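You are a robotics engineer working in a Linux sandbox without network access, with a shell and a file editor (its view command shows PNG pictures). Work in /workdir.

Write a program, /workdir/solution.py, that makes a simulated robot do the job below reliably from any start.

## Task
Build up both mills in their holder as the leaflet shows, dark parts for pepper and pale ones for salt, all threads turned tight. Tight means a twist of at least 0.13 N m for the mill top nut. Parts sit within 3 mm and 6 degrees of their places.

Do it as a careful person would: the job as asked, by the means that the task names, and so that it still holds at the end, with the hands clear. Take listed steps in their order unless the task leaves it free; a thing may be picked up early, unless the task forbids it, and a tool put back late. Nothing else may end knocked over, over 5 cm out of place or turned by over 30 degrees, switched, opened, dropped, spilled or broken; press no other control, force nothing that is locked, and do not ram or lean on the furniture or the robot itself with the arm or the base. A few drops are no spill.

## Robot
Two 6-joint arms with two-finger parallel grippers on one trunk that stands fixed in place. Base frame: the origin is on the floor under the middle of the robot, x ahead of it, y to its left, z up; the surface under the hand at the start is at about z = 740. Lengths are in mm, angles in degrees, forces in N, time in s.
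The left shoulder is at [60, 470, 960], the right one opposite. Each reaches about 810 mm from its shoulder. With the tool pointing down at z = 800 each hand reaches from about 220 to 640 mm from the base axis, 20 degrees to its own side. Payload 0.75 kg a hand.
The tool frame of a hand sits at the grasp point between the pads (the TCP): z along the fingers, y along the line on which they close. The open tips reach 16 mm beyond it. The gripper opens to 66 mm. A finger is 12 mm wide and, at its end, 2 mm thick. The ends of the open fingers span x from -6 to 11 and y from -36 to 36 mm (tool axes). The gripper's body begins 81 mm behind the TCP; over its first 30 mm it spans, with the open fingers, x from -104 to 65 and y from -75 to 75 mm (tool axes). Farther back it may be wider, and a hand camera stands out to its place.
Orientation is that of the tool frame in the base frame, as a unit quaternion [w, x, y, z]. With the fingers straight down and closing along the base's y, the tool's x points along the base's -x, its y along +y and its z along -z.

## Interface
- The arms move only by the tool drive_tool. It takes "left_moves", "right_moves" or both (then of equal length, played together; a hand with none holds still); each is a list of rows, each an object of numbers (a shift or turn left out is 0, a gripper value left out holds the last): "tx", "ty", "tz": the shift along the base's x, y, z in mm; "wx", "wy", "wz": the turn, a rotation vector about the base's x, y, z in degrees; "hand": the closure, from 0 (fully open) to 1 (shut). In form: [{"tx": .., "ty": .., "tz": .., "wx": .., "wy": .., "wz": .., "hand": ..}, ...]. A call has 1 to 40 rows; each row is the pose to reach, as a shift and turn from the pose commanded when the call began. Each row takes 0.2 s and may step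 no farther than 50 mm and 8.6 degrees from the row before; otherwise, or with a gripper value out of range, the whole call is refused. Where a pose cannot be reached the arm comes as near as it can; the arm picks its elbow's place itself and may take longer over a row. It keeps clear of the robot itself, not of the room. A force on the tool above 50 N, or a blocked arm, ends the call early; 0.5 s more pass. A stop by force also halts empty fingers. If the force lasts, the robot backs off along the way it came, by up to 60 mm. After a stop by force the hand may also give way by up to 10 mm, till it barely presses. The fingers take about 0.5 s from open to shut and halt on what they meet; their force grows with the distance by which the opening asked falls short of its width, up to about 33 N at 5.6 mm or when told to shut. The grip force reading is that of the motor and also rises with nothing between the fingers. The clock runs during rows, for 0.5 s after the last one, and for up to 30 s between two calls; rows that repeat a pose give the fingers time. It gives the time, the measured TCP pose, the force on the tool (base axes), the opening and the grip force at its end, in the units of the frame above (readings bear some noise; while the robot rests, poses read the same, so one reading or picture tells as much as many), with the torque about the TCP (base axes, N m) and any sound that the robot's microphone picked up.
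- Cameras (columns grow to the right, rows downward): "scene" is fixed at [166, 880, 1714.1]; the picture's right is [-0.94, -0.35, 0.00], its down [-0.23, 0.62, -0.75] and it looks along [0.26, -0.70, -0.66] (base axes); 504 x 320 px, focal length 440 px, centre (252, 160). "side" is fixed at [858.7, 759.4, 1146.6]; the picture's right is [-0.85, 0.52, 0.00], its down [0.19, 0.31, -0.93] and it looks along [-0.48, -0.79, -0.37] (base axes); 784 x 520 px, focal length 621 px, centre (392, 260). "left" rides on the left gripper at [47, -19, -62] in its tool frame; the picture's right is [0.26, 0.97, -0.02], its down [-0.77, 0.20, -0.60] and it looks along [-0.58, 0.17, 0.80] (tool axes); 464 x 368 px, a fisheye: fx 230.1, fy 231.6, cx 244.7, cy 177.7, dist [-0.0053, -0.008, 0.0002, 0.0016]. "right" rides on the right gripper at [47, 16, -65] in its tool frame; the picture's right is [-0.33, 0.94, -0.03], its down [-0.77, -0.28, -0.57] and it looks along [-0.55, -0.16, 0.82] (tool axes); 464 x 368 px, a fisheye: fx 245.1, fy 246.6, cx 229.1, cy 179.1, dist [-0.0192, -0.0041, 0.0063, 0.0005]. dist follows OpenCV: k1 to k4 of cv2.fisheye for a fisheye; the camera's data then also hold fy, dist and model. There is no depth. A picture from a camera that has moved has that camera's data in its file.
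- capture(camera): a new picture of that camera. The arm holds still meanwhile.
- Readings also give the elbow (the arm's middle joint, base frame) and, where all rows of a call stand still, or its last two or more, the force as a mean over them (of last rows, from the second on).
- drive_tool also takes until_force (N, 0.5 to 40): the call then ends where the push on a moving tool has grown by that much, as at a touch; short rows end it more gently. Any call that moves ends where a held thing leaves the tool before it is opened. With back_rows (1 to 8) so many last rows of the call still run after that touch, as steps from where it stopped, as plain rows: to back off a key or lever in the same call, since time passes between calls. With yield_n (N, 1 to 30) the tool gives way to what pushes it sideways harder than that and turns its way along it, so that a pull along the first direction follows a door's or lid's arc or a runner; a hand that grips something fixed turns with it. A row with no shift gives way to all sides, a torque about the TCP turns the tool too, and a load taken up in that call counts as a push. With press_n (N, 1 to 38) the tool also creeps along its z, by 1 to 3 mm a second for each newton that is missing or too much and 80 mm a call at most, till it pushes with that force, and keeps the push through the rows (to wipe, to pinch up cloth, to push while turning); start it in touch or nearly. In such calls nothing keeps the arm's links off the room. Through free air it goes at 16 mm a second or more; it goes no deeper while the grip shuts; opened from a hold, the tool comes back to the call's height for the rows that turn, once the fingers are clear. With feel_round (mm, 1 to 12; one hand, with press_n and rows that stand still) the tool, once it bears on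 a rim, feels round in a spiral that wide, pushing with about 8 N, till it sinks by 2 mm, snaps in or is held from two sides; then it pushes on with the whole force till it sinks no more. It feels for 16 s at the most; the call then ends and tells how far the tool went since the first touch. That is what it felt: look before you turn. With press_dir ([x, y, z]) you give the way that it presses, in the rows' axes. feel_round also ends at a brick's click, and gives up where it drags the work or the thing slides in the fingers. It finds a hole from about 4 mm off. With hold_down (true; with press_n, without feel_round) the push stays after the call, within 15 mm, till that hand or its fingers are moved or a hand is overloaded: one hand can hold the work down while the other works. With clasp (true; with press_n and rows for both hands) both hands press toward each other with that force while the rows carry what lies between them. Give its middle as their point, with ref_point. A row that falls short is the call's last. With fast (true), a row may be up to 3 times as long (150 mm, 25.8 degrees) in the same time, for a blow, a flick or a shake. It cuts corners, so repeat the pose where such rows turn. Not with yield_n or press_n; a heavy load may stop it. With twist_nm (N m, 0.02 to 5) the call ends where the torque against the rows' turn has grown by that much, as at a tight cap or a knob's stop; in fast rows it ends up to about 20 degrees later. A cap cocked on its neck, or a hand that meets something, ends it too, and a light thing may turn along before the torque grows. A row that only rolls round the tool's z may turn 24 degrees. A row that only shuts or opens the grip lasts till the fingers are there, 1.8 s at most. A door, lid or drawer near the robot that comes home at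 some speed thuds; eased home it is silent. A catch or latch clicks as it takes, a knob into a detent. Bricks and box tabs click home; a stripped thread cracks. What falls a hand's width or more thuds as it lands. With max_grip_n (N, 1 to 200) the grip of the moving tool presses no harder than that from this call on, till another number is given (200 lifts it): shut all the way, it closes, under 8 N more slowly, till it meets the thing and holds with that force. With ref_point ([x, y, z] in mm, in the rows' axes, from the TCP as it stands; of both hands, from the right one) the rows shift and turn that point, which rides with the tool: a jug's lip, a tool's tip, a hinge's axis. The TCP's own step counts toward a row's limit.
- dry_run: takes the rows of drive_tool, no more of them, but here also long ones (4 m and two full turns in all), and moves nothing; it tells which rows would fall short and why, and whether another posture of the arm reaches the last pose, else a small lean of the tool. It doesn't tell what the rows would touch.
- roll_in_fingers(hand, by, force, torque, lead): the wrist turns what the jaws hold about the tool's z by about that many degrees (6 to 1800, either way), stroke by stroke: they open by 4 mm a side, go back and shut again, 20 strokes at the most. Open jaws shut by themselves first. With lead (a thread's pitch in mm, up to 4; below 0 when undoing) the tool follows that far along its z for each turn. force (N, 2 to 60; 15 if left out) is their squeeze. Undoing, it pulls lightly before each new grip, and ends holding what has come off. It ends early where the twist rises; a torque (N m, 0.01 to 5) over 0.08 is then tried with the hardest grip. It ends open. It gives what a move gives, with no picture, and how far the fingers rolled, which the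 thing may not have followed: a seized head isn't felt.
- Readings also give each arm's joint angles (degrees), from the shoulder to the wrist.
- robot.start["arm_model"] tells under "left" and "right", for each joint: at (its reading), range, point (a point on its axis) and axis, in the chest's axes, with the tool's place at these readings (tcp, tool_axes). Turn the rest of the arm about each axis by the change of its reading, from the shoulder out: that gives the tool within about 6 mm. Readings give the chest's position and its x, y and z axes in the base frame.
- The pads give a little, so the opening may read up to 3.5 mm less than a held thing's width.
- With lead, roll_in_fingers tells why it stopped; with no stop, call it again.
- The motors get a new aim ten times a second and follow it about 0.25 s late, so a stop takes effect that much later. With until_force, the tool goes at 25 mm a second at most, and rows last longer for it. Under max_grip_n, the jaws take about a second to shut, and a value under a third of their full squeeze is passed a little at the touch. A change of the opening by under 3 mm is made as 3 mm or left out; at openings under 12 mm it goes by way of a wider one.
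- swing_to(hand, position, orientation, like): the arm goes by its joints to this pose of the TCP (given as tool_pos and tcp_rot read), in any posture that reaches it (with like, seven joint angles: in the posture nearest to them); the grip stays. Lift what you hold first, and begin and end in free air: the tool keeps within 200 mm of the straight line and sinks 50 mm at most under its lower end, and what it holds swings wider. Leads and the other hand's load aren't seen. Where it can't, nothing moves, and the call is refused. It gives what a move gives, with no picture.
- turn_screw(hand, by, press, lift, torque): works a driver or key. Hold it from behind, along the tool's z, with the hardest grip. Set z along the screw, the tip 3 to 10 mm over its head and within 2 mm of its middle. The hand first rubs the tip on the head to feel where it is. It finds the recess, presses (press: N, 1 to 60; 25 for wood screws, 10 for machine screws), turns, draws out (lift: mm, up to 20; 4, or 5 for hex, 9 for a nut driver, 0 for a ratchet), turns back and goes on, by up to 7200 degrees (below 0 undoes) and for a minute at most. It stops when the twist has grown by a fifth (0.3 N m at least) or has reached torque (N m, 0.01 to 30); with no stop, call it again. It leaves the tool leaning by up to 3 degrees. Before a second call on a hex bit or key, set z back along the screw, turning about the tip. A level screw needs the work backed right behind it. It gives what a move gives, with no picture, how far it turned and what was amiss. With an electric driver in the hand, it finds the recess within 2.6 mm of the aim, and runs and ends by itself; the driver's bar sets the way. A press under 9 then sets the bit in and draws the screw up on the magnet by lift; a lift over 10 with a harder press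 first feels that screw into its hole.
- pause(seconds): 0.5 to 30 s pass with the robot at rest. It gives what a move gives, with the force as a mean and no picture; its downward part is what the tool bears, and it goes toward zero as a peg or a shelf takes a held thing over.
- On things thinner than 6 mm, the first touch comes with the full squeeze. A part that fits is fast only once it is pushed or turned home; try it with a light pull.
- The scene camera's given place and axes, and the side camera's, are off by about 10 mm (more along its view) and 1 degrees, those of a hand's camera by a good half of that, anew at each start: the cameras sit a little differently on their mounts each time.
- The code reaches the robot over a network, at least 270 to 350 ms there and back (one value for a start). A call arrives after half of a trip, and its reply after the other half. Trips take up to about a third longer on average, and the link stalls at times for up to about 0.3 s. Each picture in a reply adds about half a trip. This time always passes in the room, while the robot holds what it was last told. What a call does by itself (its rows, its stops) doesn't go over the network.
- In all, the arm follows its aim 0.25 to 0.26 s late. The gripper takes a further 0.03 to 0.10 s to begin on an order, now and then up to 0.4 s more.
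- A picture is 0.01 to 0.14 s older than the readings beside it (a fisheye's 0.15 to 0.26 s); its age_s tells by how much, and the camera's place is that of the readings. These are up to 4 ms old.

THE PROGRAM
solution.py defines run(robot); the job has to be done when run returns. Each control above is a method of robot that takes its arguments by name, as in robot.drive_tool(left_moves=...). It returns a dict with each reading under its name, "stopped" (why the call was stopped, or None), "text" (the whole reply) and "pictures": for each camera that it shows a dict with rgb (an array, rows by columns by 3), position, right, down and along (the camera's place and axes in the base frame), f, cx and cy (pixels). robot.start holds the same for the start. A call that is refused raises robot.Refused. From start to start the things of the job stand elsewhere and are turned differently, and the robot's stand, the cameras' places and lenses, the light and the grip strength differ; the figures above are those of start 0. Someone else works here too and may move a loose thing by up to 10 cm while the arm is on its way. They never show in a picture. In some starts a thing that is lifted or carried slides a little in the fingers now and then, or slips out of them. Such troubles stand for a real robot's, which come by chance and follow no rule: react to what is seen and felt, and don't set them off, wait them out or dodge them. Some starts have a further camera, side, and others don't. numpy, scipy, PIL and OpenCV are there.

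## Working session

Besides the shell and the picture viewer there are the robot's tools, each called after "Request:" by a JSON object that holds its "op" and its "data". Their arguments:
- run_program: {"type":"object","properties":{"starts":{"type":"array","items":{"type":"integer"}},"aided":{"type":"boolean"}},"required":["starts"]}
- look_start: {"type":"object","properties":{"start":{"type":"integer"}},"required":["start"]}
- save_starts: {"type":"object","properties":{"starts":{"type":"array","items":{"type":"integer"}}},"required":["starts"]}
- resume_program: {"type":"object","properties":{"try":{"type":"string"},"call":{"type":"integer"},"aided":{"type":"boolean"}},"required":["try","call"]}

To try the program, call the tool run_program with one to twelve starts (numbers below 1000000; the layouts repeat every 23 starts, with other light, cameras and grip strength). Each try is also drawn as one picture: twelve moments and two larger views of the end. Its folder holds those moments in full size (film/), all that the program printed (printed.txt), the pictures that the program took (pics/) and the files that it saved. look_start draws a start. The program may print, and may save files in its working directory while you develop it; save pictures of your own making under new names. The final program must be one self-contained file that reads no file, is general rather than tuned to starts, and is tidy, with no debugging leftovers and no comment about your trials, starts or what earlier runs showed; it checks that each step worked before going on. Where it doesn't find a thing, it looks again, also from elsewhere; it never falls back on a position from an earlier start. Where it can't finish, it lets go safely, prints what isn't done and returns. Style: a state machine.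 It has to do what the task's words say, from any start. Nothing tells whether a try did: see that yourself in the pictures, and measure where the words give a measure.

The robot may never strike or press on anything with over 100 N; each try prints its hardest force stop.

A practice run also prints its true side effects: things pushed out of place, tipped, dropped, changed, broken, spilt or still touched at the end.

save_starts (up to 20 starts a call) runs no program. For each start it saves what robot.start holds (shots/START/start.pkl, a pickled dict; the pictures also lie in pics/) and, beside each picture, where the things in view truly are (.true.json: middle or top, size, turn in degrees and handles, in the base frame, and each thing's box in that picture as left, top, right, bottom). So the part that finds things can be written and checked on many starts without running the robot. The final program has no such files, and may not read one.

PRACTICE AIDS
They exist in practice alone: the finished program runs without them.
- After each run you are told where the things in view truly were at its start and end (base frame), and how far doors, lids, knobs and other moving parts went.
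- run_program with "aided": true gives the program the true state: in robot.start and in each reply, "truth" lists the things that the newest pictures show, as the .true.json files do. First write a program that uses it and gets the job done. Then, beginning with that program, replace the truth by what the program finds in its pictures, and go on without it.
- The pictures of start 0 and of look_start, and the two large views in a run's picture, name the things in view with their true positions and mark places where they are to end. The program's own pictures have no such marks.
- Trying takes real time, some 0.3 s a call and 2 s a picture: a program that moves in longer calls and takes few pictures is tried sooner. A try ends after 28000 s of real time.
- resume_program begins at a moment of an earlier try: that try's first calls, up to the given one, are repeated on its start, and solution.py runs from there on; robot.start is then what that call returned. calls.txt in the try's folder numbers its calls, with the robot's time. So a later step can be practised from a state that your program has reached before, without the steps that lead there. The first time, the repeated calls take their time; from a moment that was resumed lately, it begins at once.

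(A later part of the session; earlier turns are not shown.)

```bash
cd /workdir; cat src/h_job.py
```

```text
# ----------------------------------------------------------- state machine

# Where the right hand looks at the table from (the left one mirrors it): x, -y, azimuth, pitch, roll.
LOOKOUTS = [(320, 340, -60, 30, -150), (530, 460, 60, 15, -30), (550, 470, 20, 0, -90), (600, 180, -30, 30, 150),
            (600, 120, -10, 30, 150), (410, 310, 60, 15, 30), (300, 380, 20, 15, 0), (450, 80, -30, 15, 0),
            (540, 50, 40, 30, 120), (500, 80, 90, 15, 180), (300, 20, 40, 30, 120), (620, 300, 30, 30, 180),
            (620, 455, 20, 30, 180), (600, 400, 60, 30, -150)]
COARSE = (10, 6, 3, 1.5, 0.8)
EASE, PRESS = -0.8, 0.2  # how the hand bears on a nut, in degrees of the shoulder; PRESS is about 3 N
TIGHT, ENOUGH = 0.25, 0.18  # twists to read: what the task asks for, with room for the wrist's friction and noise
SQUARE = np.array([-0.04, 0, -1])  # the axis that a nut's outline shows when it sits square in the fingers
NARROWS = [(20, 0), (8, 0), (2, 4), (8, 7)]  # for a part that is hemmed in: the fingers' spare gap, the boxes' trim
BRISK = 5  # strokes that a nut surely runs free for
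PATIENCE = 8  # recoveries for one part


class Job:
    """The job as a state machine: each state is a method that returns the next one."""

    def __init__(self, robot):
        self.robot, self.random = robot, np.random.default_rng(0)
        self.arms = [Arm(robot, side) for side in ("left", "right")]
        self.visits = collections.Counter()  # of each state, since the last part went on
        self.table = self.holder = self.boards = self.fixtures = None
        self.origin = self.workplace = None  # the holder as it stood at first, and as the building began
        self.stacks = {mill: [] for mill in MILLS}  # each mill's cup and the parts in it
        self.loose, self.decoys = [], []  # parts on the table; (kind, place) of what may be mistaken for one
        self.arm = self.mill = self.part = self.grip = self.pose = self.spot = None  # the plan for one part
        self.axes = self.drop = self.tip = None  # how it is to go on, and the tip of its shaft
        self.gripped = None  # the part in the tool frame, while it is carried
        self.release = None  # the gap that frees the fingers, while they are round something
        self.checks = 0  # looks that are left for a part that may have got onto its mill
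        self.strokes, self.tight = 0, False  # of a nut

    def step(self, state):
        """Run one state and return the next."""
        self.visits[state.__name__] += 1
        try:
            return state()
        except (Trouble, self.robot.Refused, ValueError, cv2.error) as trouble:
            print(f"{state.__name__}: {trouble}")
            return self.recover if state != self.finish else None

    # ---- what is known

    def built(self):
        return [self.holder] + sum(self.stacks.values(), [])

    def fitted(self):
        return [part for stack in self.stacks.values() for part in stack[1:]]

    def room(self, without=(), farthest=0, trim=0):
        things = [thing for thing in self.built() + self.loose if thing not in without]
        return Room(self.table, things, self.fixtures, farthest, trim)

    def wanted(self):
        return [(kind, mill if kind in SHADED else None)
                for mill, stack in self.stacks.items() for kind in STEPS[len(stack[1:]):]]

    def anchor(self, mill):
        """What the mill's next part is centred on: the topmost of its cup, body and head."""
        return [thing for thing in self.stacks[mill] if thing.kind in ("cup", "body", "head")][-1]

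    def seat(self, mill):
        """The mill's next part as it is to sit, and how far it has to come down to get there."""
        anchor, kind = self.anchor(mill), STEPS[len(self.stacks[mill]) - 1]
        height = SEATS[kind] + SHAPES[kind].height / 2 - SEATS.get(anchor.kind, 0)
        entry = SHAPES["cup" if kind == "shaft" else "shaft"].height - SEATS[kind]
        return Thing(kind, anchor.at(height), anchor.axes, anchor.scale), anchor.scale * entry

    def take_holder(self, holder):
        """Note where the holder is; what is built in it goes along."""
        self.holder = holder
        for mill, stack in self.stacks.items():
            cup = Thing("cup", holder.world(CUPS[mill]), holder.axes, holder.scale)
            stack[:] = [cup] + [part.shifted(cup.middle - stack[0].middle) for part in stack[1:]]

    # ---- moves that the states share

    def go(self, arm, q, gap=None, held=None):
        if arm.astray:
            arm.rise(arm.pose[0][2] + 10)
        farthest = max(arm.pose[0][0], arm.chain.pose(q)[0][0])
        arm.follow(self.room(farthest=farthest).route(arm.chain, arm.q, q, gap or arm.gap, held, self.random), gap)

    def use(self, arm):
        """Work with this arm; any other gets out of the way."""
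        self.arm = arm
        for other in self.arms:
            if other is not arm and abs(other.q - other.home).max() > 5:
                self.go(other, other.home)

    def look_from(self, point, axes, gap=None, held=None):
        """A view from this tool pose, or from as much higher as the hand needs to be clear."""
        arm, room = self.arm, self.room(farthest=point[0])
        postures = [arm.chain.within_reach(point + rise * Z, axes) for rise in range(0, 100, 10)]
        clear = max(postures, key=lambda q: min(5, room.clearance(arm.chain, *arm.chain.pose(q), gap or arm.gap, held)))
        self.go(arm, clear, gap, held)
        return arm.look()

    def holds(self):
        return abs(self.arm.gap - self.grip.width + 0.7) < 2.5

    def check_grip(self):
        if not self.holds():
            raise Trouble(f"the {self.part.kind} isn't in the fingers")

    def measure_held(self, views):
        """See how the part sits in the fingers: about as it was gripped, unless it has plainly slid."""
        self.check_grip()
        held, views = self.gripped, [view.from_tool() for view in views]
        pivot, shaft = held.local(12 * Z)[2] + held.shape.height / 2, held.kind == "shaft"
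        guesses = [copy.copy(held) for _ in range(6 if shaft else 1)]
        for number, guess in enumerate(guesses):
            guess.axes = held.axes @ turn(wrap(10 * number, 60) * Z)
        held = best_fit(guesses, views, (0.6, 0.6, 1), 1, spin=4, blurs=(5, 3, 2, 1.4, 1), pivot=pivot)
        self.grip.part = held
        if held.kind == "spring":  # its coils fit almost any pose
            return
        guesses = [held] + [guess.shifted(-down * held.axis) for guess in guesses[::2]
                            for down in range(8, 60 if shaft else 9, 10) if held.margin < 0.25]
        slid = best_fit(guesses, views, 4, 8, spin=8, blurs=(14, 9, 5, 3, 2, 1.4, 1), pivot=pivot)
        if slid.margin > max(0.22, held.margin + 0.1, 1.35 * held.margin):
            self.grip.part = self.gripped = slid

    # ---- states

    def start(self):
        self.park()
        return self.survey

    def park(self):
        """Take the hands home: by a planned way or straight up first, in turns as long as there is trouble."""
        for arm in self.arms:
            if self.boards is not None and self.visits["recover"] % 2 == 0 and arm.pose[0][2] < 950:
                self.go(arm, arm.home)
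            arm.rise(990)
            arm.follow([arm.home], 66)

    def survey(self):
        """Look over the whole table with both hands; the first time, this also calibrates them."""
        views, again = [], self.holder is not None or self.visits["survey"] > 1
        for arm in self.arms:
            sign = arm.chain.sign
            for x, y, azimuth, pitch, roll in LOOKOUTS:
                point = np.array([x, -sign * y, 965])
                point = point + again * self.random.uniform(0, 0.2, 3) * ([450, -sign * 300, 1040] - point)
                arm.follow([arm.chain.within_reach(point, attitude(sign * azimuth, pitch, sign * roll), 604)], 66, 40)
                views.append(arm.look())
            arm.follow([arm.home])
        for _ in range(0 if self.holder else 2):
            self.table, agreeing = calibrate([arm.chain for arm in self.arms], views, self.table or TABLE)
            if agreeing < 100:
                raise Trouble("the hand cameras can't be calibrated")
        self.take_stock(views)
        return self.check if self.checks else self.choose

    def take_stock(self, views):
        """Find the holder, the mills, what stands round them and the parts that are still to be fitted."""
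        volume = EdgeVolume(views, self.table)
        holder = find_holder(volume, views, self.holder, self.fitted())
        if holder is None:
            raise Trouble("the holder isn't to be seen")
        self.take_holder(holder)
        for mill, stack in self.stacks.items():
            if not still_stands(stack, views):
                print(f"the {mill} mill has come apart")
                del stack[1:]
        self.boards, sockets, fittings = find_boards(volume, views, holder.scale)
        leaflet, stand = find_surroundings(views, self.table)
        self.fixtures, barred = np.r_[stand, fittings], np.r_[leaflet, stand, sockets]
        self.loose = find_parts(volume, views, self.wanted(), self.built(), barred, self.loose, self.decoys)

    def choose(self):
        """Decide what comes next: the holder's place, then the parts in the leaflet's order."""
        nuts = [part for part in self.loose if part.kind == "nut"]
        fitted = [len(stack) - 1 for stack in self.stacks.values()]
        if min(fitted) == len(STEPS) or self.visits["pick"] > 2 * PATIENCE:
            return self.put_back if self.origin else self.finish
        if not max(fitted):
            self.workplace = self.holder
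            if reach_needed(self.holder, [arm.chain for arm in self.arms], nuts) > 565 + 5 * self.visits["tow"]:
                return self.tow
        kind = STEPS[min(fitted)]
        pairs = [(mill, part) for mill, count in zip(MILLS, fitted) for part in self.loose
                 if count == min(fitted) and part.kind == kind and part.shade in (mill, None)]
        if not pairs:
            raise Trouble(f"a {kind} isn't to be seen")
        plans = []
        for mill, part in pairs:
            room = self.room([part], part.middle[0])
            choices = [grip for grip in grips(part) if abs(grip.pitch) <= {"nut": 0, "shaft": 66}.get(kind, 48)]
            plans.append(best_transfer(room, self.arms, part, *self.seat(mill), choices, self.random) + (mill, part))
        # Each plan is weighed together with the one that it leaves for the other mill.
        score, *plan = max(zip(plans, plans[::-1]), key=lambda both: both[0][0] + max(0, both[1][0]) / 2)[0]
        self.mill, self.part = plan[-2:]
        if score < 0.3 - 0.3 * self.visits["rearrange"]:
            strayed = norm(self.workplace.world(CUPS[self.mill]) - self.stacks[self.mill][0].middle) > 12
            if kind == "nut" and strayed and self.visits["fetch"] < 2 + self.visits["rearrange"] // 2:
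                return self.fetch
            return self.rearrange
        self.arm, self.grip, self.pose, self.spot = plan[:3] + [None]
        return self.pick

    def rearrange(self):
        """Plan to put a part that can't go straight to its mill on a free spot, or else the part that is in its way."""
        part = self.part
        near = sorted(self.loose, key=lambda other: norm(other.middle - part.middle))
        narrows = NARROWS if self.visits["rearrange"] < 2 * PATIENCE - 1 else []
        for (spare, trim), count in itertools.product(narrows, range(len(near))):
            room = self.room(near[:count + 1], part.middle[0], trim)
            choices = [grip for grip in grips(part, spare)
                       if any(way for arm in self.arms for way in ways_to_pick(room, arm.chain, grip, part))]
            for self.spot in self.free_spots(part):
                _, *plan = best_transfer(room, self.arms, part, self.spot, 20, choices, self.random)
                if plan:
                    self.arm, self.grip, self.pose, self.part = plan + [near[count]]
                    return self.rearrange if count else self.pick
        self.decoys.append((part.kind, part.middle))
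        raise Trouble(f"the {part.kind} can't be gripped")

    def free_spots(self, part):
        """The part on a free piece of the table in easy reach: upright, or else lying. A nut may change sides."""
        taken = np.r_[self.boards, self.room([part]).points]
        lean = 30 if part.kind in SQUAT else 9
        swings = sorted(self.random.uniform(-110, 110, 4), key=abs)
        crossing = part.kind == "nut" and part.tilt < 40 and self.visits["put_aside"]
        for near in [self.anchor(self.mill), part] if crossing else [part]:
            shoulder = min((arm.chain.shoulder for arm in self.arms), key=lambda at: norm(at - near.middle))
            spots = self.random.uniform([270, 130, self.table], [480, 480, self.table], (200, 3)) * np.sign(shoulder)
            free = np.minimum([norm(taken - spot).min() for spot in spots], 60)
            spot = spots[np.argmax(free - abs(norm(spots - shoulder) - 480) / 5 - abs(spots - part.middle)[:, 1] / 6)]
            for tilt, swing in [(0, 0), (lean, 180), (lean, 0), *((90, swing) for swing in swings), (part.tilt, 0)]:
                axes = turn(tilt * heading(bearing(spot - shoulder) - 90 + swing))
                resting = spot + part.scale * part.shape.depth(axes[:, 2]) * Z
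                for spare in (0, 10) if tilt else (0,):
                    yield Thing(part.kind, resting + spare * Z, axes, part.scale)

    def tow(self):
        """Spread the fingertips in one cup and slide the empty holder to where both hands reach it from above."""
        nuts = [part for part in self.loose if part.kind == "nut"]
        room = self.room(self.built())
        tracks = tow_tracks(np.r_[self.boards, room.points], self.arms, self.holder, nuts, self.random)
        arm, poses = hold_in_cup(room, self.arms, tracks)
        self.use(arm)
        point, axes = poses[0]
        point = point + self.measure_holder([self.look_from(point - 45 * axes[:, 2], axes, TOWING_GAP)])
        self.origin = self.origin or self.holder
        arm.straight(point + 18 * Z, axes)
        self.release = TOWING_GAP - 8
        arm.advance(TIPS, point + axes @ TIPS, -Z, (12, 7, 3, 0))
        arm.fingers(60, 8)
        if not TOWING_GAP < arm.gap < 55:
            raise Trouble("the fingers aren't in the cup")
        self.drag(poses)
        return self.choose

    def fetch(self):
        """Slide a holder that has strayed back to where the building began."""
        self.origin = self.origin or self.workplace
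        self.slide_to(self.workplace)
        return self.choose

    def put_back(self):
        """Slide the holder back to its old place."""
        origin, holder = self.origin, self.holder
        if norm(origin.middle - holder.middle) < 35 and angle(origin.axes[:, 0], holder.axes[:, 0]) < 22:
            self.origin = None
< truncated lines 272-352 >
...rt.axis, lean)
        self.gripped = grip.part.moved((part.at(grip.height) - point) @ axes * [1, 0, 1] - swing @ pinch, swing)
        self.visits["aim"] = 0
        return self.lift

    def lift(self):
        """Lift the part off the table, or off a shaft that it won't go down, and see how it sits."""
        seat, entry = self.seat(self.mill)
        point, axes = self.arm.pose
        below = seat.middle + (entry + 12) * Z - self.arm.where(self.gripped.middle)
        rise = below[2] if norm(below[:2]) < 25 else min(35, self.table + 160 - point[2])
        self.arm.straight(point + max(rise, 0) * Z, axes, 12)
        self.measure_held([self.arm.look()])
        if rise > 20 and self.grip.part.moved(*self.arm.pose).floor < self.table + 20:
            return self.lift
        return self.put_aside if self.spot or self.visits["aim"] > 2 else self.aim

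    def way_to_put(self, seat, entry):
        """The part's axes and its drop in the best way to put it down, from where the arm now is."""
        arm, grip = self.arm, self.grip

        def merit(way):
            q = arm.chain.solve(*grip.tool(seat.middle, way[1]))
            travel = 3 * arm.chain.sign * q[5] if seat.kind == "nut" and not self.spot else abs(q - arm.q).max()
            return way[0] + min(q[2], 75) / 150 - travel / 600

        way = max(ways_to_put(self.room(), arm.chain, grip, seat, entry), key=merit, default=None)
        if way is None:
            raise Trouble(f"the {seat.kind} can't be put down as it is held")
        return way[1:]

    def let_go(self):
        """Free the fingers and draw them back."""
        gap, self.release, self.gripped = self.release, None, None
        self.arm.fingers(gap)
        point, axes = self.arm.pose
        self.arm.straight(point + 45 * unit(Z - 2 * axes[:, 2]), axes, 12)

    def put_aside(self):
        """Set the part down on a free spot: out of the way, or to be gripped anew."""
        arm, grip, room, self.checks = self.arm, self.grip, self.room(), 0
        for spot in filter(None, [self.spot, *self.free_spots(grip.part.moved(*arm.pose))]):
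            if any(ways_to_put(room, arm.chain, grip, spot, 20)):
                break
        axes, _ = self.way_to_put(spot, 20)
        self.go(arm, arm.chain.solve(*grip.tool(spot.middle + 25 * Z, axes)), held=grip.part)
        self.measure_held([arm.look()])
        arm.straight(*grip.tool(spot.middle + 12 * Z, axes))
        arm.advance(grip.part.middle, spot.middle, -Z, (6, 2, -1, -3))
        part = grip.part.moved(*arm.pose)
        self.loose.append(part)
        self.let_go()
        if spot.tilt > 10:
            return self.start
        part.middle[2], part.axes = self.table + part.scale * part.shape.height / 2, turn_onto(part.axis, Z) @ part.axes
        return self.choose

    def aim(self):
        """Bring the part over its mill, and measure both from two sides."""
        arm, grip = self.arm, self.grip
        seat, entry = self.seat(self.mill)
        slid = norm(grip.part.at(grip.height) - 12 * Z) > 15
        if slid or not any(ways_to_put(self.room(), arm.chain, grip, seat, entry)):
            return self.put_aside
        self.axes, self.drop = self.way_to_put(seat, entry)
        point, axes = grip.tool(seat.middle + (entry + 12) * Z, self.axes)
        sight, target = arm.view.past(grip.part).from_tool(), seat.at(0) + np.outer(entry - np.arange(0, 30, 3), Z)
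        views = []
        for side in (-1, 1):
            places = [point + ahead * np.cross(axes[:, 1], Z) + side * (seat.shape.radius + aside) * axes[:, 1]
                      for aside in (16, 30, 45) for ahead in (np.clip(20 - grip.pitch, 0, 35), 0, -25)]
            place = max(places, key=lambda place: min(0.6, sight.sees((target - place) @ axes).mean()))
            views.append(self.look_from(place, axes, held=grip.part))
        self.measure_held(views)
        if seat.kind == "nut" and self.visits["put_aside"] < 4 and not self.nut_is_square(views):
            return self.put_aside
        views = [view.past(grip.part) for view in views]
        if not self.measure_mill(views) and seat.kind == "shaft":
            raise Trouble("the holder isn't where it was")
        if seat.kind != "shaft":
            self.measure_rod(views)
        self.checks, self.strokes, self.tight = 2, 1, False
        return self.lower if seat.kind == "shaft" else self.thread

    def nut_is_square(self, views):
        """Whether the nut's axis is the tool's; one that is turned askew in the fingers levers its mill over."""
        nut = fit(copy.copy(self.grip.part), [view.from_tool() for view in views], 2, 6, blurs=(9, 5, 3, 2, 1.4, 1))
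        return angle(nut.axis, SQUARE) < 5

    def measure_mill(self, views, shift=(2.5, 2.5, 1)):
        """See where the mill stands, in two views also how high; tells whether it showed."""
        stack, anchor = self.stacks[self.mill], self.anchor(self.mill)
        guesses = [anchor.shifted(up * Z) for up in ((0, -4, 4) if len(views) > 1 else (0,))]
        seen = best_fit(guesses, views, shift, 0, blurs=COARSE, others=[part for part in stack if part is not anchor])
        if seen.margin > 0.22:
            stack[:] = [thing.shifted(seen.middle - anchor.middle) for thing in stack]
        return seen.margin > 0.22

    def measure_rod(self, views):
        shaft, *parts = self.stacks[self.mill][1:]
        shaft.buried = max([8] + [SEATS[part.kind] + part.shape.height for part in parts])
        shaft = fit(copy.copy(shaft), views, (2, 2, 0.7), 1, blurs=COARSE, pivot=0)
        if shaft.margin < 0.08:
            raise Trouble("the shaft isn't where it was")
        self.tip = shaft.at(shaft.shape.height)

    def thread(self):
        """Pass the part over the tip of its shaft; where it lands on the tip, try again a little beside."""
        arm, grip = self.arm, self.grip
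        seat, _ = self.seat(self.mill)
        point, axes = grip.tool(self.tip + seat.middle - seat.at(0) + 13 * Z, self.axes)
        self.go(arm, arm.chain.within_reach(point, axes, 604), held=grip.part)
        short = 0 if seat.kind == "nut" else 0.6
        for ahead, aside in ((0, 0), (-1.5, 0), (1.5, 0), (0, 1.5), (0, -1.5)):
            tip = self.tip + (ahead - short) * np.cross(axes[:, 1], Z) + aside * axes[:, 1]
            if seat.kind == "nut":
                held, self.gripped = self.gripped, None  # lifting a nut that has caught would lift the mill
                arm.advance(grip.part.at(0), tip, -Z, range(10, -7, -2), free=3)
                arm.bear(PRESS)
                arm.roll(360)
                self.part = grip.part.moved(*arm.pose)
                if (tip - self.part.at(0))[2] < 10 and self.nut_has_caught():
                    return self.regrip
                self.gripped = held
                arm.roll(-360)
            else:
                arm.advance(grip.part.at(0), tip, -Z, range(10, -9, -2), free=3)
                if (tip - arm.where(grip.part.at(0)))[2] > 4.3:
                    return self.lower
            arm.straight(point, axes)
        return self.lift

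    def nut_has_caught(self):
        """Whether the shaft holds the nut back when the arm sways gently, or else the mill's head goes along."""
        arm, nut, head = self.arm, self.grip.part, self.anchor(self.mill)
        arm.advance(nut.middle, arm.where(nut.middle) + 1.5 * Z, Z, (1, 0))
        eased, seen = arm.command, []
        for sway in (-0.5, 0.5):
            arm.drive([eased + sway * BASE] * 2)
            view, place = arm.look().past(nut), arm.where(nut.middle)
            along = head.shifted((place - head.middle) * [0.8, 0.8, 0])
            seen.append((place, best_fit([head, along], [view], (2, 2, 0), 0, blurs=COARSE[1:]).middle))
        arm.drive([eased] * 2)
        swayed, followed = np.diff(seen, axis=0)[0, :, :2]
        return norm(swayed) < 4 or followed @ swayed > 0.35 * swayed @ swayed

    def lower(self):
        """Bring the part down to its seat and let go of it."""
        arm, grip = self.arm, self.grip
        seat, entry = self.seat(self.mill)
        if seat.kind == "shaft":
            self.go(arm, arm.chain.solve(*grip.tool(seat.middle + (entry + 10) * Z, self.axes)), held=grip.part)
        pause = max(self.drop + 5, {"shaft": 16, "ring": 16, "body": 24}.get(seat.kind, 12))
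        stops = np.arange(pause, (arm.where(grip.part.at(0)) - seat.at(0))[2] - 2, 15)[::-1]
        if not arm.advance(grip.part.at(0), seat.at(0), -Z, stops, 7):
            return self.lift
        if seat.kind in ("shaft", "ring", "body"):
            view = arm.look()
            self.measure_held([view])
            self.measure_mill([view.past(grip.part)], (1, 1, 0.2) if seat.kind == "shaft" else (2, 2, 0.5))
            seat, _ = self.seat(self.mill)
            if not arm.advance(grip.part.at(0), seat.at(0), -Z, pause - np.array([2.5, 4.5, 6.5]), 5):
                return self.lift
        arm.feel_in(grip.part.at(0), seat.at(0) + self.drop * Z)
        self.check_grip()
        if (arm.where(grip.part.at(0)) - seat.at(0))[2] > self.drop + 3:
            return self.lift
        self.let_go()
        return self.check

    def inspect(self, seat):
        """Two close views of a place on a mill, from the side."""
        arm, room = self.arm, self.room()
        azimuth = bearing(seat.middle - arm.chain.shoulder)
        ways = [attitude(azimuth + askance, pitch) for pitch in (25, 35, 12, 0) for askance in (0, 30, -30, 60, -60)]
        place = seat.at(max(PINCHES[seat.kind][0]))
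        pairs = [[(place + axes @ [0, side, -55], axes) for side in (-15, 15)] for axes in ways]
        best = max(pairs, key=lambda poses: min(0.6, room.ease(arm.chain, poses, 62)))
        return [self.look_from(*pose, 62) for pose in best]

    def check(self):
        """See that the part sits where it should; one that sits askew is loose again."""
        stack, self.checks = self.stacks[self.mill], self.checks - 1
        seat, _ = self.seat(self.mill)
        views = self.inspect(seat)
        stack.append(seat)
        self.measure_mill(views)
        seat = stack.pop()
        seat.buried = {"shaft": 7, "ring": 3, "body": 10}.get(seat.kind, -np.inf)
        home = fit(copy.copy(seat), views, (1, 1, 0.4), 1, blurs=COARSE[2:], others=stack, pivot=0)
        askew = fit(seat.shifted(4 * Z), views, 4, 6, blurs=COARSE, others=stack, pivot=0)
        off = askew.middle[2] - home.middle[2] > 3.5 or askew.tilt > 7 and seat.kind != "spring"
        part = askew if off and askew.margin > max(0.2, home.margin + 0.05) else home
        if (coils(part, views) if part.kind == "spring" else part.margin) < 0.15:
            raise Trouble(f"the {part.kind} isn't on its mill")
        if part.kind == "nut" and not self.tight:
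            self.part, self.checks = part, 2
            self.go(self.arm, self.arm.chain.within_reach(*self.over_nut(), 604))
            return self.regrip
        self.checks = 0
        if part is askew and not self.tight:
            part.shade = self.part.shade
            self.loose.append(part)
            return self.choose
        stack.append(home)
        self.visits.clear()
        if self.tight:
            self.measure_holder(views, home.middle)
        return self.choose

    def over_nut(self):
        """The upright tool pose just above the nut on its mill, with the wrist turned back."""
        return Grip(self.part, self.grip.height).tool(self.part.middle + 22 * Z, self.axes)

    def regrip(self):
        """Open the fingers, turn them back, see where the nut has got to and take it again."""
        arm, self.release = self.arm, self.grip.width + 14
        arm.bear(EASE)
        arm.fingers(self.release)
        self.strokes += 1
        if self.strokes > 16:
            raise Trouble("the nut doesn't get tight")
        arm.roll(-360)
        if angle(arm.pose[1][:, 2], -Z) > 3:
            arm.straight(*self.over_nut(), 8)
            arm.roll(-360)
        upright = Thing("nut", self.part.middle, np.eye(3), self.part.scale)
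        self.part = fit(upright, [arm.look()], (3, 3, 1.5), 0, blurs=COARSE)
        if self.part.margin < 0.15:
            raise Trouble("the nut isn't where it was")
        pinch = self.part.at(self.grip.height)
        stops = np.r_[np.arange(0, (arm.where(NUT_PINCH) - pinch)[2], 7)[:0:-1], 1, 0.5, 0]
        arm.advance(NUT_PINCH, pinch, -Z, stops, free=12)
        arm.fingers(0)
        if arm.gap < self.grip.width - 5:
            raise Trouble("the nut isn't in the fingers")
        arm.bear(PRESS)
        return self.screw if self.strokes <= BRISK else self.tighten

    def screw(self):
        """Run the nut down by one stroke of the wrist."""
        if self.arm.roll(360, twist_nm=0.15) and self.arm.twist < 0.13:
            return self.regrip
        self.strokes = BRISK
        self.let_go()
        return self.check

    def tighten(self):
        """Turn step by step till the wrist reads the full twist, or keeps reading enough as the holder turns along."""
        arm, twists, creeping = self.arm, [0] * 3, 0
        while creeping < 24 and arm.chain.sign * arm.command[5] < 167:
            firm = np.mean(twists[-2:]) > 0.1 or twists[-1] > 0.13
            creeping += firm
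            arm.roll(2.5 if firm else 9)
            twists.append(arm.twist)
            if np.mean(twists[-2:]) > TIGHT or sum(twist > ENOUGH for twist in twists[-12:]) > 6:
                print(f"{self.mill} nut: tight, the wrist read {max(twists):.2f} N m")
                self.tight = True
                arm.follow([arm.q])
                self.let_go()
                return self.check
        return self.regrip

    def recover(self):
        """Get the hand free, without dropping what it carries, to see anew how things stand."""
        if self.gripped and self.holds():
            if self.visits["recover"] < PATIENCE + 3:
                self.spot = next(self.free_spots(self.part))
                return self.lift
            self.set_down()
        if self.release:
            self.let_go()
        if self.visits["recover"] > PATIENCE:
            return self.finish
        return self.check if self.checks == 2 else self.start

    def set_down(self):
        """Lower the part straight down till it rests on something."""
        part, self.gripped = self.grip.part.moved(*self.arm.pose), None
        height = part.floor - self.table
        self.arm.advance(self.grip.part.middle, part.middle - height * Z, -Z, np.arange(0, height, 6)[::-1])

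    def finish(self):
        """Say how far the job has got, and take the hands away."""
        for mill, stack in self.stacks.items():
            left = ", ".join(STEPS[len(stack[1:]):])
            print(f"{mill} mill:", f"not done, still to be fitted: {left}" if left else "built up and tight")
        if self.origin:
            print(f"not done: the holder is {norm(self.holder.middle - self.origin.middle):.0f} mm from its old place")
        self.park()
```

```bash
cd /workdir; ls runs | tail -12; for s in 101 105 106; do echo == $s; cat runs/043_start$s/printed.txt; ls runs/043_start$s; wc -l runs/043_start$s/calls.txt; done; df -h /workdir | tail -1
```

```text
042_start36
042_start40
042_start46
042_start50
043_start100
043_start101
043_start102
043_start103
043_start104
043_start105
043_start106
043_start107
== 101
check: the ring isn't on its mill
check: the ring isn't on its mill
choose: a ring isn't to be seen
choose: a ring isn't to be seen
choose: a ring isn't to be seen
choose: a ring isn't to be seen
choose: a ring isn't to be seen
choose: a ring isn't to be seen
choose: a ring isn't to be seen
pepper mill: not done, still to be fitted: spring, body, guide, head, nut
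salt mill: not done, still to be fitted: ring, spring, body, guide, head, nut
not done: the holder is 210 mm from its old place
calls.txt
film
film.png
pics
printed.txt
solution.py
805 runs/043_start101/calls.txt
== 105
pepper nut: tight, the wrist read 0.27 N m
regrip: the nut isn't where it was
check: the nut isn't on its mill
check: the nut isn't on its mill
choose: a nut isn't to be seen
choose: a nut isn't to be seen
the salt mill has come apart
choose: a shaft isn't to be seen
pick: the shaft isn't where it was
choose: a shaft isn't to be seen
choose: a shaft isn't to be seen
pepper mill: built up and tight
salt mill: not done, still to be fitted: shaft, ring, spring, body, guide, head, nut
not done: the holder is 251 mm from its old place
calls.txt
film
film.png
pics
printed.txt
solution.py
1439 runs/043_start105/calls.txt
== 106
tow: the holder isn't where it should be
the holder slides hard: stopped in row 4 (right hand): the force on the tool passed its limit at 50 N (the readings are from after the stop); the commanded pose is now the measured one
pick: the guide isn't in the fingers
salt nut: tight, the wrist read 0.40 N m
pepper nut: tight, the wrist read 0.34 N m
pepper mill: built up and tight
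salt mill: built up and tight
calls.txt
film
film.png
pics
printed.txt
solution.py
1693 runs/043_start106/calls.txt
/dev/vda        252G  8.0G   74G  10% /
```

```bash
cd /workdir; sed -n 266,356p src/h_job.py
```

```text
    def put_back(self):
        """Slide the holder back to its old place."""
        origin, holder = self.origin, self.holder
        if norm(origin.middle - holder.middle) < 35 and angle(origin.axes[:, 0], holder.axes[:, 0]) < 22:
            self.origin = None
        if not self.origin or self.visits["put_back"] > 7:
            return self.finish
        self.slide_to(self.origin)
        return self.put_back

    def slide_to(self, goal):
        """Slide the holder toward the goal by one of its cups, if may be by the one that has the farther to go."""
        farthest = max(goal.middle[0], self.holder.middle[0]) + 50
        room = self.room(self.built(), farthest)
        track = track_to(goal, np.r_[self.boards, room.points], self.holder)
        arm, poses, pinch = hold_round_cup(room, self.room((), farthest), self.arms, track)
        self.use(arm)
        point, axes = poses[0]
        self.measure_holder([self.look_from(point - 50 * axes[:, 2], axes, 66)])
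        self.release = 66
        if not arm.advance(CUP_PINCH, self.holder.world(pinch), axes[:, 2], (38, 28, 20, 13, 8, 4, 1.5, 0), 5):
            raise Trouble("the fingers don't get round the cup")
        arm.fingers(0)
        if arm.gap < 55:
            raise Trouble("the cup isn't in the fingers")
        self.drag(poses)

    def drag(self, poses):
        """Take the gripped holder through these tool poses, let go of it and see from above where it has got to."""
        arm = self.arm
        point, axes = arm.pose
        holder = self.holder.moved(-point @ axes, axes.T)
        try:
            arm.haul(poses)
        except Trouble as trouble:
            print(f"the holder slides hard: {trouble}")
        arm.follow([arm.q], step=15)
        holder, pivot = holder.moved(*arm.pose), arm.where(12 * Z)
        holder.middle[2], holder.axes = self.holder.middle[2], turn(bearing(holder.axes[:, 0]) * Z)
        self.take_holder(holder)
        self.let_go()
        axes = attitude(bearing(holder.middle - arm.chain.shoulder), 0)
        views = [self.look_from(holder.middle + axes @ [50, side, -210], axes, 66) for side in (-50, 50)]
        self.measure_holder(views, pivot)

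    def measure_holder(self, views, pivot=None):
        """See where the holder is, which may have swung about a pivot; returns how far off it was."""
        old, swings = self.holder, [turn(a * Z) for a in range(-60, 61, 10)]
        guesses = [old] if pivot is None else [old.moved(pivot - swing @ pivot, swing) for swing in swings]
        holder = best_fit(guesses, views, (6, 6, 1), 0, spin=4, blurs=COARSE, others=self.fitted())
        if holder.margin < 0.15:
            raise Trouble("the holder isn't where it should be")
        self.take_holder(holder)
        return holder.middle - old.middle

    def pick(self):
        """Look at the part from close by and grip it; if it turns out to lie another way, plan anew."""
        arm, grip, (point, axes) = self.arm, self.grip, self.pose
        self.use(arm)
        room = self.room(farthest=self.part.middle[0])
        aside = max((point - 70 * axes[:, 2] + side * axes[:, 1] for side in (35, -35, 0)),
                    key=lambda place: min(0.6, room.ease(arm.chain, [(place, axes)], grip.open)))
        views = [self.look_from(place, axes, grip.open) for place in (aside, point - 35 * axes[:, 2])]
        shifts = range(-8, 9, 4) if self.part.kind == "spring" else [0]  # one coil passes for the next
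        part = best_fit([self.part.shifted(up * self.part.axis) for up in shifts], views, (3, 3, 2), 4, blurs=COARSE)
        like = likeness(part, views, self.table)
        ways = [part.axes @ turn(180 * X)] + ([np.eye(3)] + ways_to_lie(part.kind) if like < 0.7 else [])
        other = max((fit(Thing(part.kind, part.middle, way, part.scale), views, 3, 8, blurs=COARSE) for way in ways),
                    key=lambda thing: likeness(thing, views, self.table))
        turned = 10 < angle(other.axis, part.axis) < (150 if part.kind == "spring" else 181)
        if turned and likeness(other, views, self.table) > max(like + 0.2, 0.55) and self.visits["pick"] < 8:
            self.part.middle, self.part.axes = other.middle, other.axes
            return self.choose
        self.decoys.append((part.kind, self.part.middle))
        if like < 0.35:
            raise Trouble(f"the {part.kind} isn't where it was")
        pinch, self.release = grip.part.at(grip.height), grip.open
        arm.advance(pinch, part.at(grip.height), axes[:, 2], (24, 14, 7, 3, 0), 5)
        arm.fingers(0)
        self.release = max(grip.width, arm.gap) + 9
        self.check_grip()
        self.decoys.pop()
        self.loose.remove(self.part)
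        lean = arm.pose[1].T @ axes @ grip.part.axis * [1, 0, 1]
        point, axes = arm.pose
        swing = turn_onto(grip.part.axis, lean)
        self.gripped = grip.part.moved((part.at(grip.height) - point) @ axes * [1, 0, 1] - swing @ pinch, swing)
        self.visits["aim"] = 0
        return self.lift

    def lift(self):
```

```bash
cd /workdir; cat tools/dev.py; cat tools/py; ls runs/043_start101/pics | head -20; ls runs/043_start101/pics | wc -l; head -c 1500 runs/043_start101/calls.txt
```

```text
# ======================= development layer (not part of the final program)
import pickle, io, base64, time, traceback
np.set_printoptions(precision=1,suppress=True,linewidth=200)
G=globals()
class P(pickle.Pickler):
    def persistent_id(s,o):
        if type(o).__name__ in('Rec','Replay'): return 'robot'
        if isinstance(o,type) and o.__name__ in('Job','Arm','Chain','Thing','Grip','View','Trouble'): return 'c'+o.__name__
        if type(o).__name__=='View': return 'views'
        if isinstance(o,list) and o and type(o[0]).__name__=='View': return 'views'
        for k,v in SHAPES.items():
            if o is v: return 's'+k
def dumps(o): b=io.BytesIO(); P(b).dump(o); return b.getvalue()
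def loads(b,robot):
    class U(pickle.Unpickler):
        def persistent_load(s,k): return robot if k=='robot' else [] if k=='views' else G[k[1:]] if k[0]=='c' else SHAPES[k[1:]]
    return U(io.BytesIO(b)).load()
def refresh(job,start):
    class R: pass
    R.start=start; new=Job(R)
    for a,b in zip([job]+job.arms,[new]+new.arms):
        for k in list(a.__dict__):
            if hasattr(type(a),k): del a.__dict__[k]
        for k,v in b.__dict__.items(): a.__dict__.setdefault(k,v)
    return job
import builtins
def say(*a): builtins.print(*a,file=open('dev.txt','a'))
def print(*a,**k):
    if "RESUME" in G: say("  >>",*a)
    builtins.print(*a,**k)
class Rec:
    def __init__(s,robot,n): s.r=robot; s.start=robot.start; s.Refused=robot.Refused; s.n=n; s.truth=[]; s.keep('start',{},robot.start)
    def keep(s,name,kw,r):
        r=dict(r)
        if r.get('pictures'): r['pictures']={k:{**p,'rgb':cv2.imencode('.jpg',np.asarray(p['rgb'],np.uint8),[1,96,cv2.IMWRITE_JPEG_SAMPLING_FACTOR,cv2.IMWRITE_JPEG_SAMPLING_FACTOR_444])[1]} for k,p in r['pictures'].items()}; s.truth=r.get('truth') or []
        pickle.dump((s.n,name,kw,r),open('calls.pkl','ab'))
    def __getattr__(s,name):
        def call(**kw):
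            s.n+=1; r=getattr(s.r,name)(**kw); s.keep(name,kw,r)
            if r.get('stopped') or name=='roll_in_fingers': say('   !',s.n,name,{k:v for k,v in kw.items() if 'moves' not in k},r.get('stopped'),'|',r['text'].split('time_s')[0][:300].replace('\n',' '))
            return r
        return call
def true_of(robot,th):
    T=[t for t in robot.truth if (th.kind if th.kind!='shaft' else 'grinder shaft') in t['name']]
    if not T: return ''
    t=min(T,key=lambda t:norm(t['centre']-th.middle)); return f"true-fit {t['centre']-th.middle} tilt {t.get('tilt')}"+(f" dyaw {wrap(t['yaw']-bearing(th.axes[:,0]),60):.0f}" if th.kind in('shaft','holder') else '')
def hook(robot,job):
    adv=Arm.advance; nud=Arm.drive; S={}
    def advance(s,local,goal,way,stops,*a,**k):
        S['t']=(local,goal); S['o']=[]; r=adv(s,local,goal,way,stops,*a,**k); say('   adv',robot.n,r,*S['o']); S.clear(); return r
    def feel(s,local,goal,*a):
        S["t"]=(local,goal); S["o"]=[]; fee(s,local,goal,*a); say("   feel",robot.n,*S["o"]); S.clear()
    fee=Arm.feel_in; Arm.feel_in=feel
    def drive(s,v,*a,**k):
        r=nud(s,v,*a,**k)
        if S: S['o'].append('(%.1f %.1f %.1f)'%tuple(s.where(S['t'][0])-S['t'][1]))
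        return r
    Arm.advance=advance; Arm.drive=drive
    import inspect
    tg=Job.tighten
    def tighten(s):
        o=[]; rl=Arm.roll
        def roll(a,*x,**k): r=rl(a,*x,**k); o.append(int(round(100*a.twist))); return r
        Arm.roll=roll
        try: return tg(s)
        finally: Arm.roll=rl; say('   twists',*o,'gap',s.arm.gap)
    Job.tighten=tighten
    br=Arm.bear
    def bear(s,d):
        p=s.pose[0]; br(s,d); say('   bear',d,s.pose[0]-p,'F',s.reply[s.side+'_contact_force'][2],'gap',s.gap,[t['yaw'] for t in robot.truth if 'holder' in t['name']])
    Arm.bear=bear
    cg=Job.nut_has_caught
    def caught(s): r=cg(s); say('   caught',r); return r
    Job.nut_has_caught=caught
    for name in('coils','likeness'):
        def w2(th,*a,f=G[name]):
            r=f(th,*a)
            if 'self' in inspect.currentframe().f_back.f_locals: who=inspect.currentframe().f_back.f_code.co_name; who[0]=='<' or say('  ',f.__name__,'%.2f'%r,'tilt %.0f'%th.tilt)
            return r
        G[name]=w2
    for name in('fit','best_fit'):
        def wrapper(th,views,*a,f=G[name],**k):
            t0=th if isinstance(th,Thing) else th[0]; m=t0.middle.copy(); r=f(th,views,*a,**k); who=inspect.currentframe().f_back
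            if 'self' in who.f_locals:
                held=norm(r.middle)<300; w=r.moved(*job.arm.pose) if held else r
                say('   fit',robot.n,who.f_code.co_name,r.kind,r.at(job.grip.height) if held else r.middle,'moved',r.at(job.grip.height)-job.gripped.at(job.grip.height) if held else r.middle-m,'tilt %.1f m %.2f'%(w.tilt,r.margin),true_of(robot,w))
            return r
        G[name]=wrapper
def run(robot):
    robot=Rec(robot,RESUME[0] if RESUME else 0); t0=time.time()
    if RESUME:
        job=loads(base64.b64decode(RESUME[2]),robot); state=getattr(job,RESUME[1])
        for a in job.arms:
            if a.side+'_tool_pos' in robot.start: a.note(robot.start)
    else: job=Job(robot); state=job.start
    if PATCH: pickle.dump((robot.n,state.__name__,dumps(job)),open('states.pkl','ab'))
    hook(robot,job); exec(PATCH,{**G,'job':job,'robot':robot}); count=0; seen={}; last=None
    try:
      while state:
        pickle.dump((robot.n,state.__name__,dumps(job)),open('states.pkl','ab')); name=state.__name__; done=sum(len(s[1:]) for s in job.stacks.values()); count+=1; seen[name]=seen.get(name,0)+1; times=seen[name]
        say(robot.n,'%.0fs'%(time.time()-t0),name,done,*((job.arm.side,job.mill,job.part.kind,job.part.shade,job.part.middle,'pitch',job.grip.pitch,'h',job.grip.height,'aside'*bool(job.spot)) if name=='pick' else ('gap',job.arm.gap) if name in('aim','put_aside') else ()))
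        if name=='choose' and last=='survey': say('   loose',*[f'{p.kind}{(p.shade or "")[:1]}({p.middle[0]:.0f},{p.middle[1]:.0f})'+f'L{p.tilt:.0f}'*int(p.tilt>15)+f':{p.sure:.2f}' for p in job.loose],'holder %.2f'%job.holder.margin)
        last=name
        if eval(STOP): builtins.print('dev stop',name,done); break
        state=job.step(state) if hasattr(job,'step') else state()
    except Exception: say(traceback.format_exc()); print('crash',traceback.format_exc()[-300:])
#!/bin/bash
# runs a script from stdin with the replay tools loaded; a stale picture is removed first
rm -f /workdir/view/a.png; cd /workdir/tools; (echo "from rp import *"; cat) | OMP_NUM_THREADS=1 OPENBLAS_NUM_THREADS=1 python3 - "$@"
000_left.json
000_left.png
000_right.json
000_right.png
000_scene.json
000_scene.png
000_side.json
000_side.png
008_left.json
008_left.png
010_left.json
010_left.png
013_left.json
013_left.png
015_left.json
015_left.png
018_left.json
018_left.png
022_left.json
022_left.png
586
1 0.9 s swing_to
2 4.2 s drive_tool
3 5.3 s swing_to
4 7.9 s drive_tool
5 10.9 s drive_tool
6 11.2 s capture
7 14.2 s drive_tool
8 14.4 s capture
9 16.4 s drive_tool
10 16.8 s capture
11 20.2 s drive_tool
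12 20.5 s capture
13 22.2 s drive_tool
14 22.6 s capture
15 27.5 s drive_tool
16 29.4 s drive_tool
17 29.6 s capture
18 31.6 s drive_tool
19 31.9 s capture
20 35.2 s drive_tool
21 35.5 s capture
22 38.5 s drive_tool
23 38.8 s capture
24 40.8 s drive_tool
25 41.1 s capture
26 43.7 s drive_tool
27 44.0 s capture
28 47.6 s drive_tool
29 47.9 s capture
30 50.1 s drive_tool
31 50.4 s capture
32 52.2 s drive_tool
33 52.5 s capture
34 57.5 s drive_tool
35 59.1 s drive_tool
36 62.1 s drive_tool
37 62.4 s capture
38 65.4 s drive_tool
39 65.7 s capture
40 67.7 s drive_tool
41 67.9 s capture
42 71.4 s drive_tool
43 71.7 s capture
44 73.5 s drive_tool
45 73.9 s capture
46 78.9 s drive_tool
47 80.7 s drive_tool
48 81.0 s capture
49 83.0 s drive_tool
50 83.4 s capture
51 86.5 s drive_tool
52 86.8 s capture
53 89.8 s drive_tool
54 90.3 s capture
55 92.4 s drive_tool
56 92.7 s capture
57 95.2 s drive_tool
58 95.6 s capture
59 99.3 s drive_tool
60 99.6 s capture
61 101.8 s drive_tool
62 102.1 s capture
63 103.9 s drive_tool
64 104.3 s capture
65 109.4 s drive_tool
66 111.0 s drive_tool
67 145.8 s drive_tool
68 149.7 s drive_tool
69 150.0 s capture
70 151.8 s drive_tool
71 153.2 s drive_tool
72 154.4 s drive_tool
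73 155.5 s drive_tool
74 156.5 s drive_tool
75 183.6 s drive_tool
76 185.2 s dri
```

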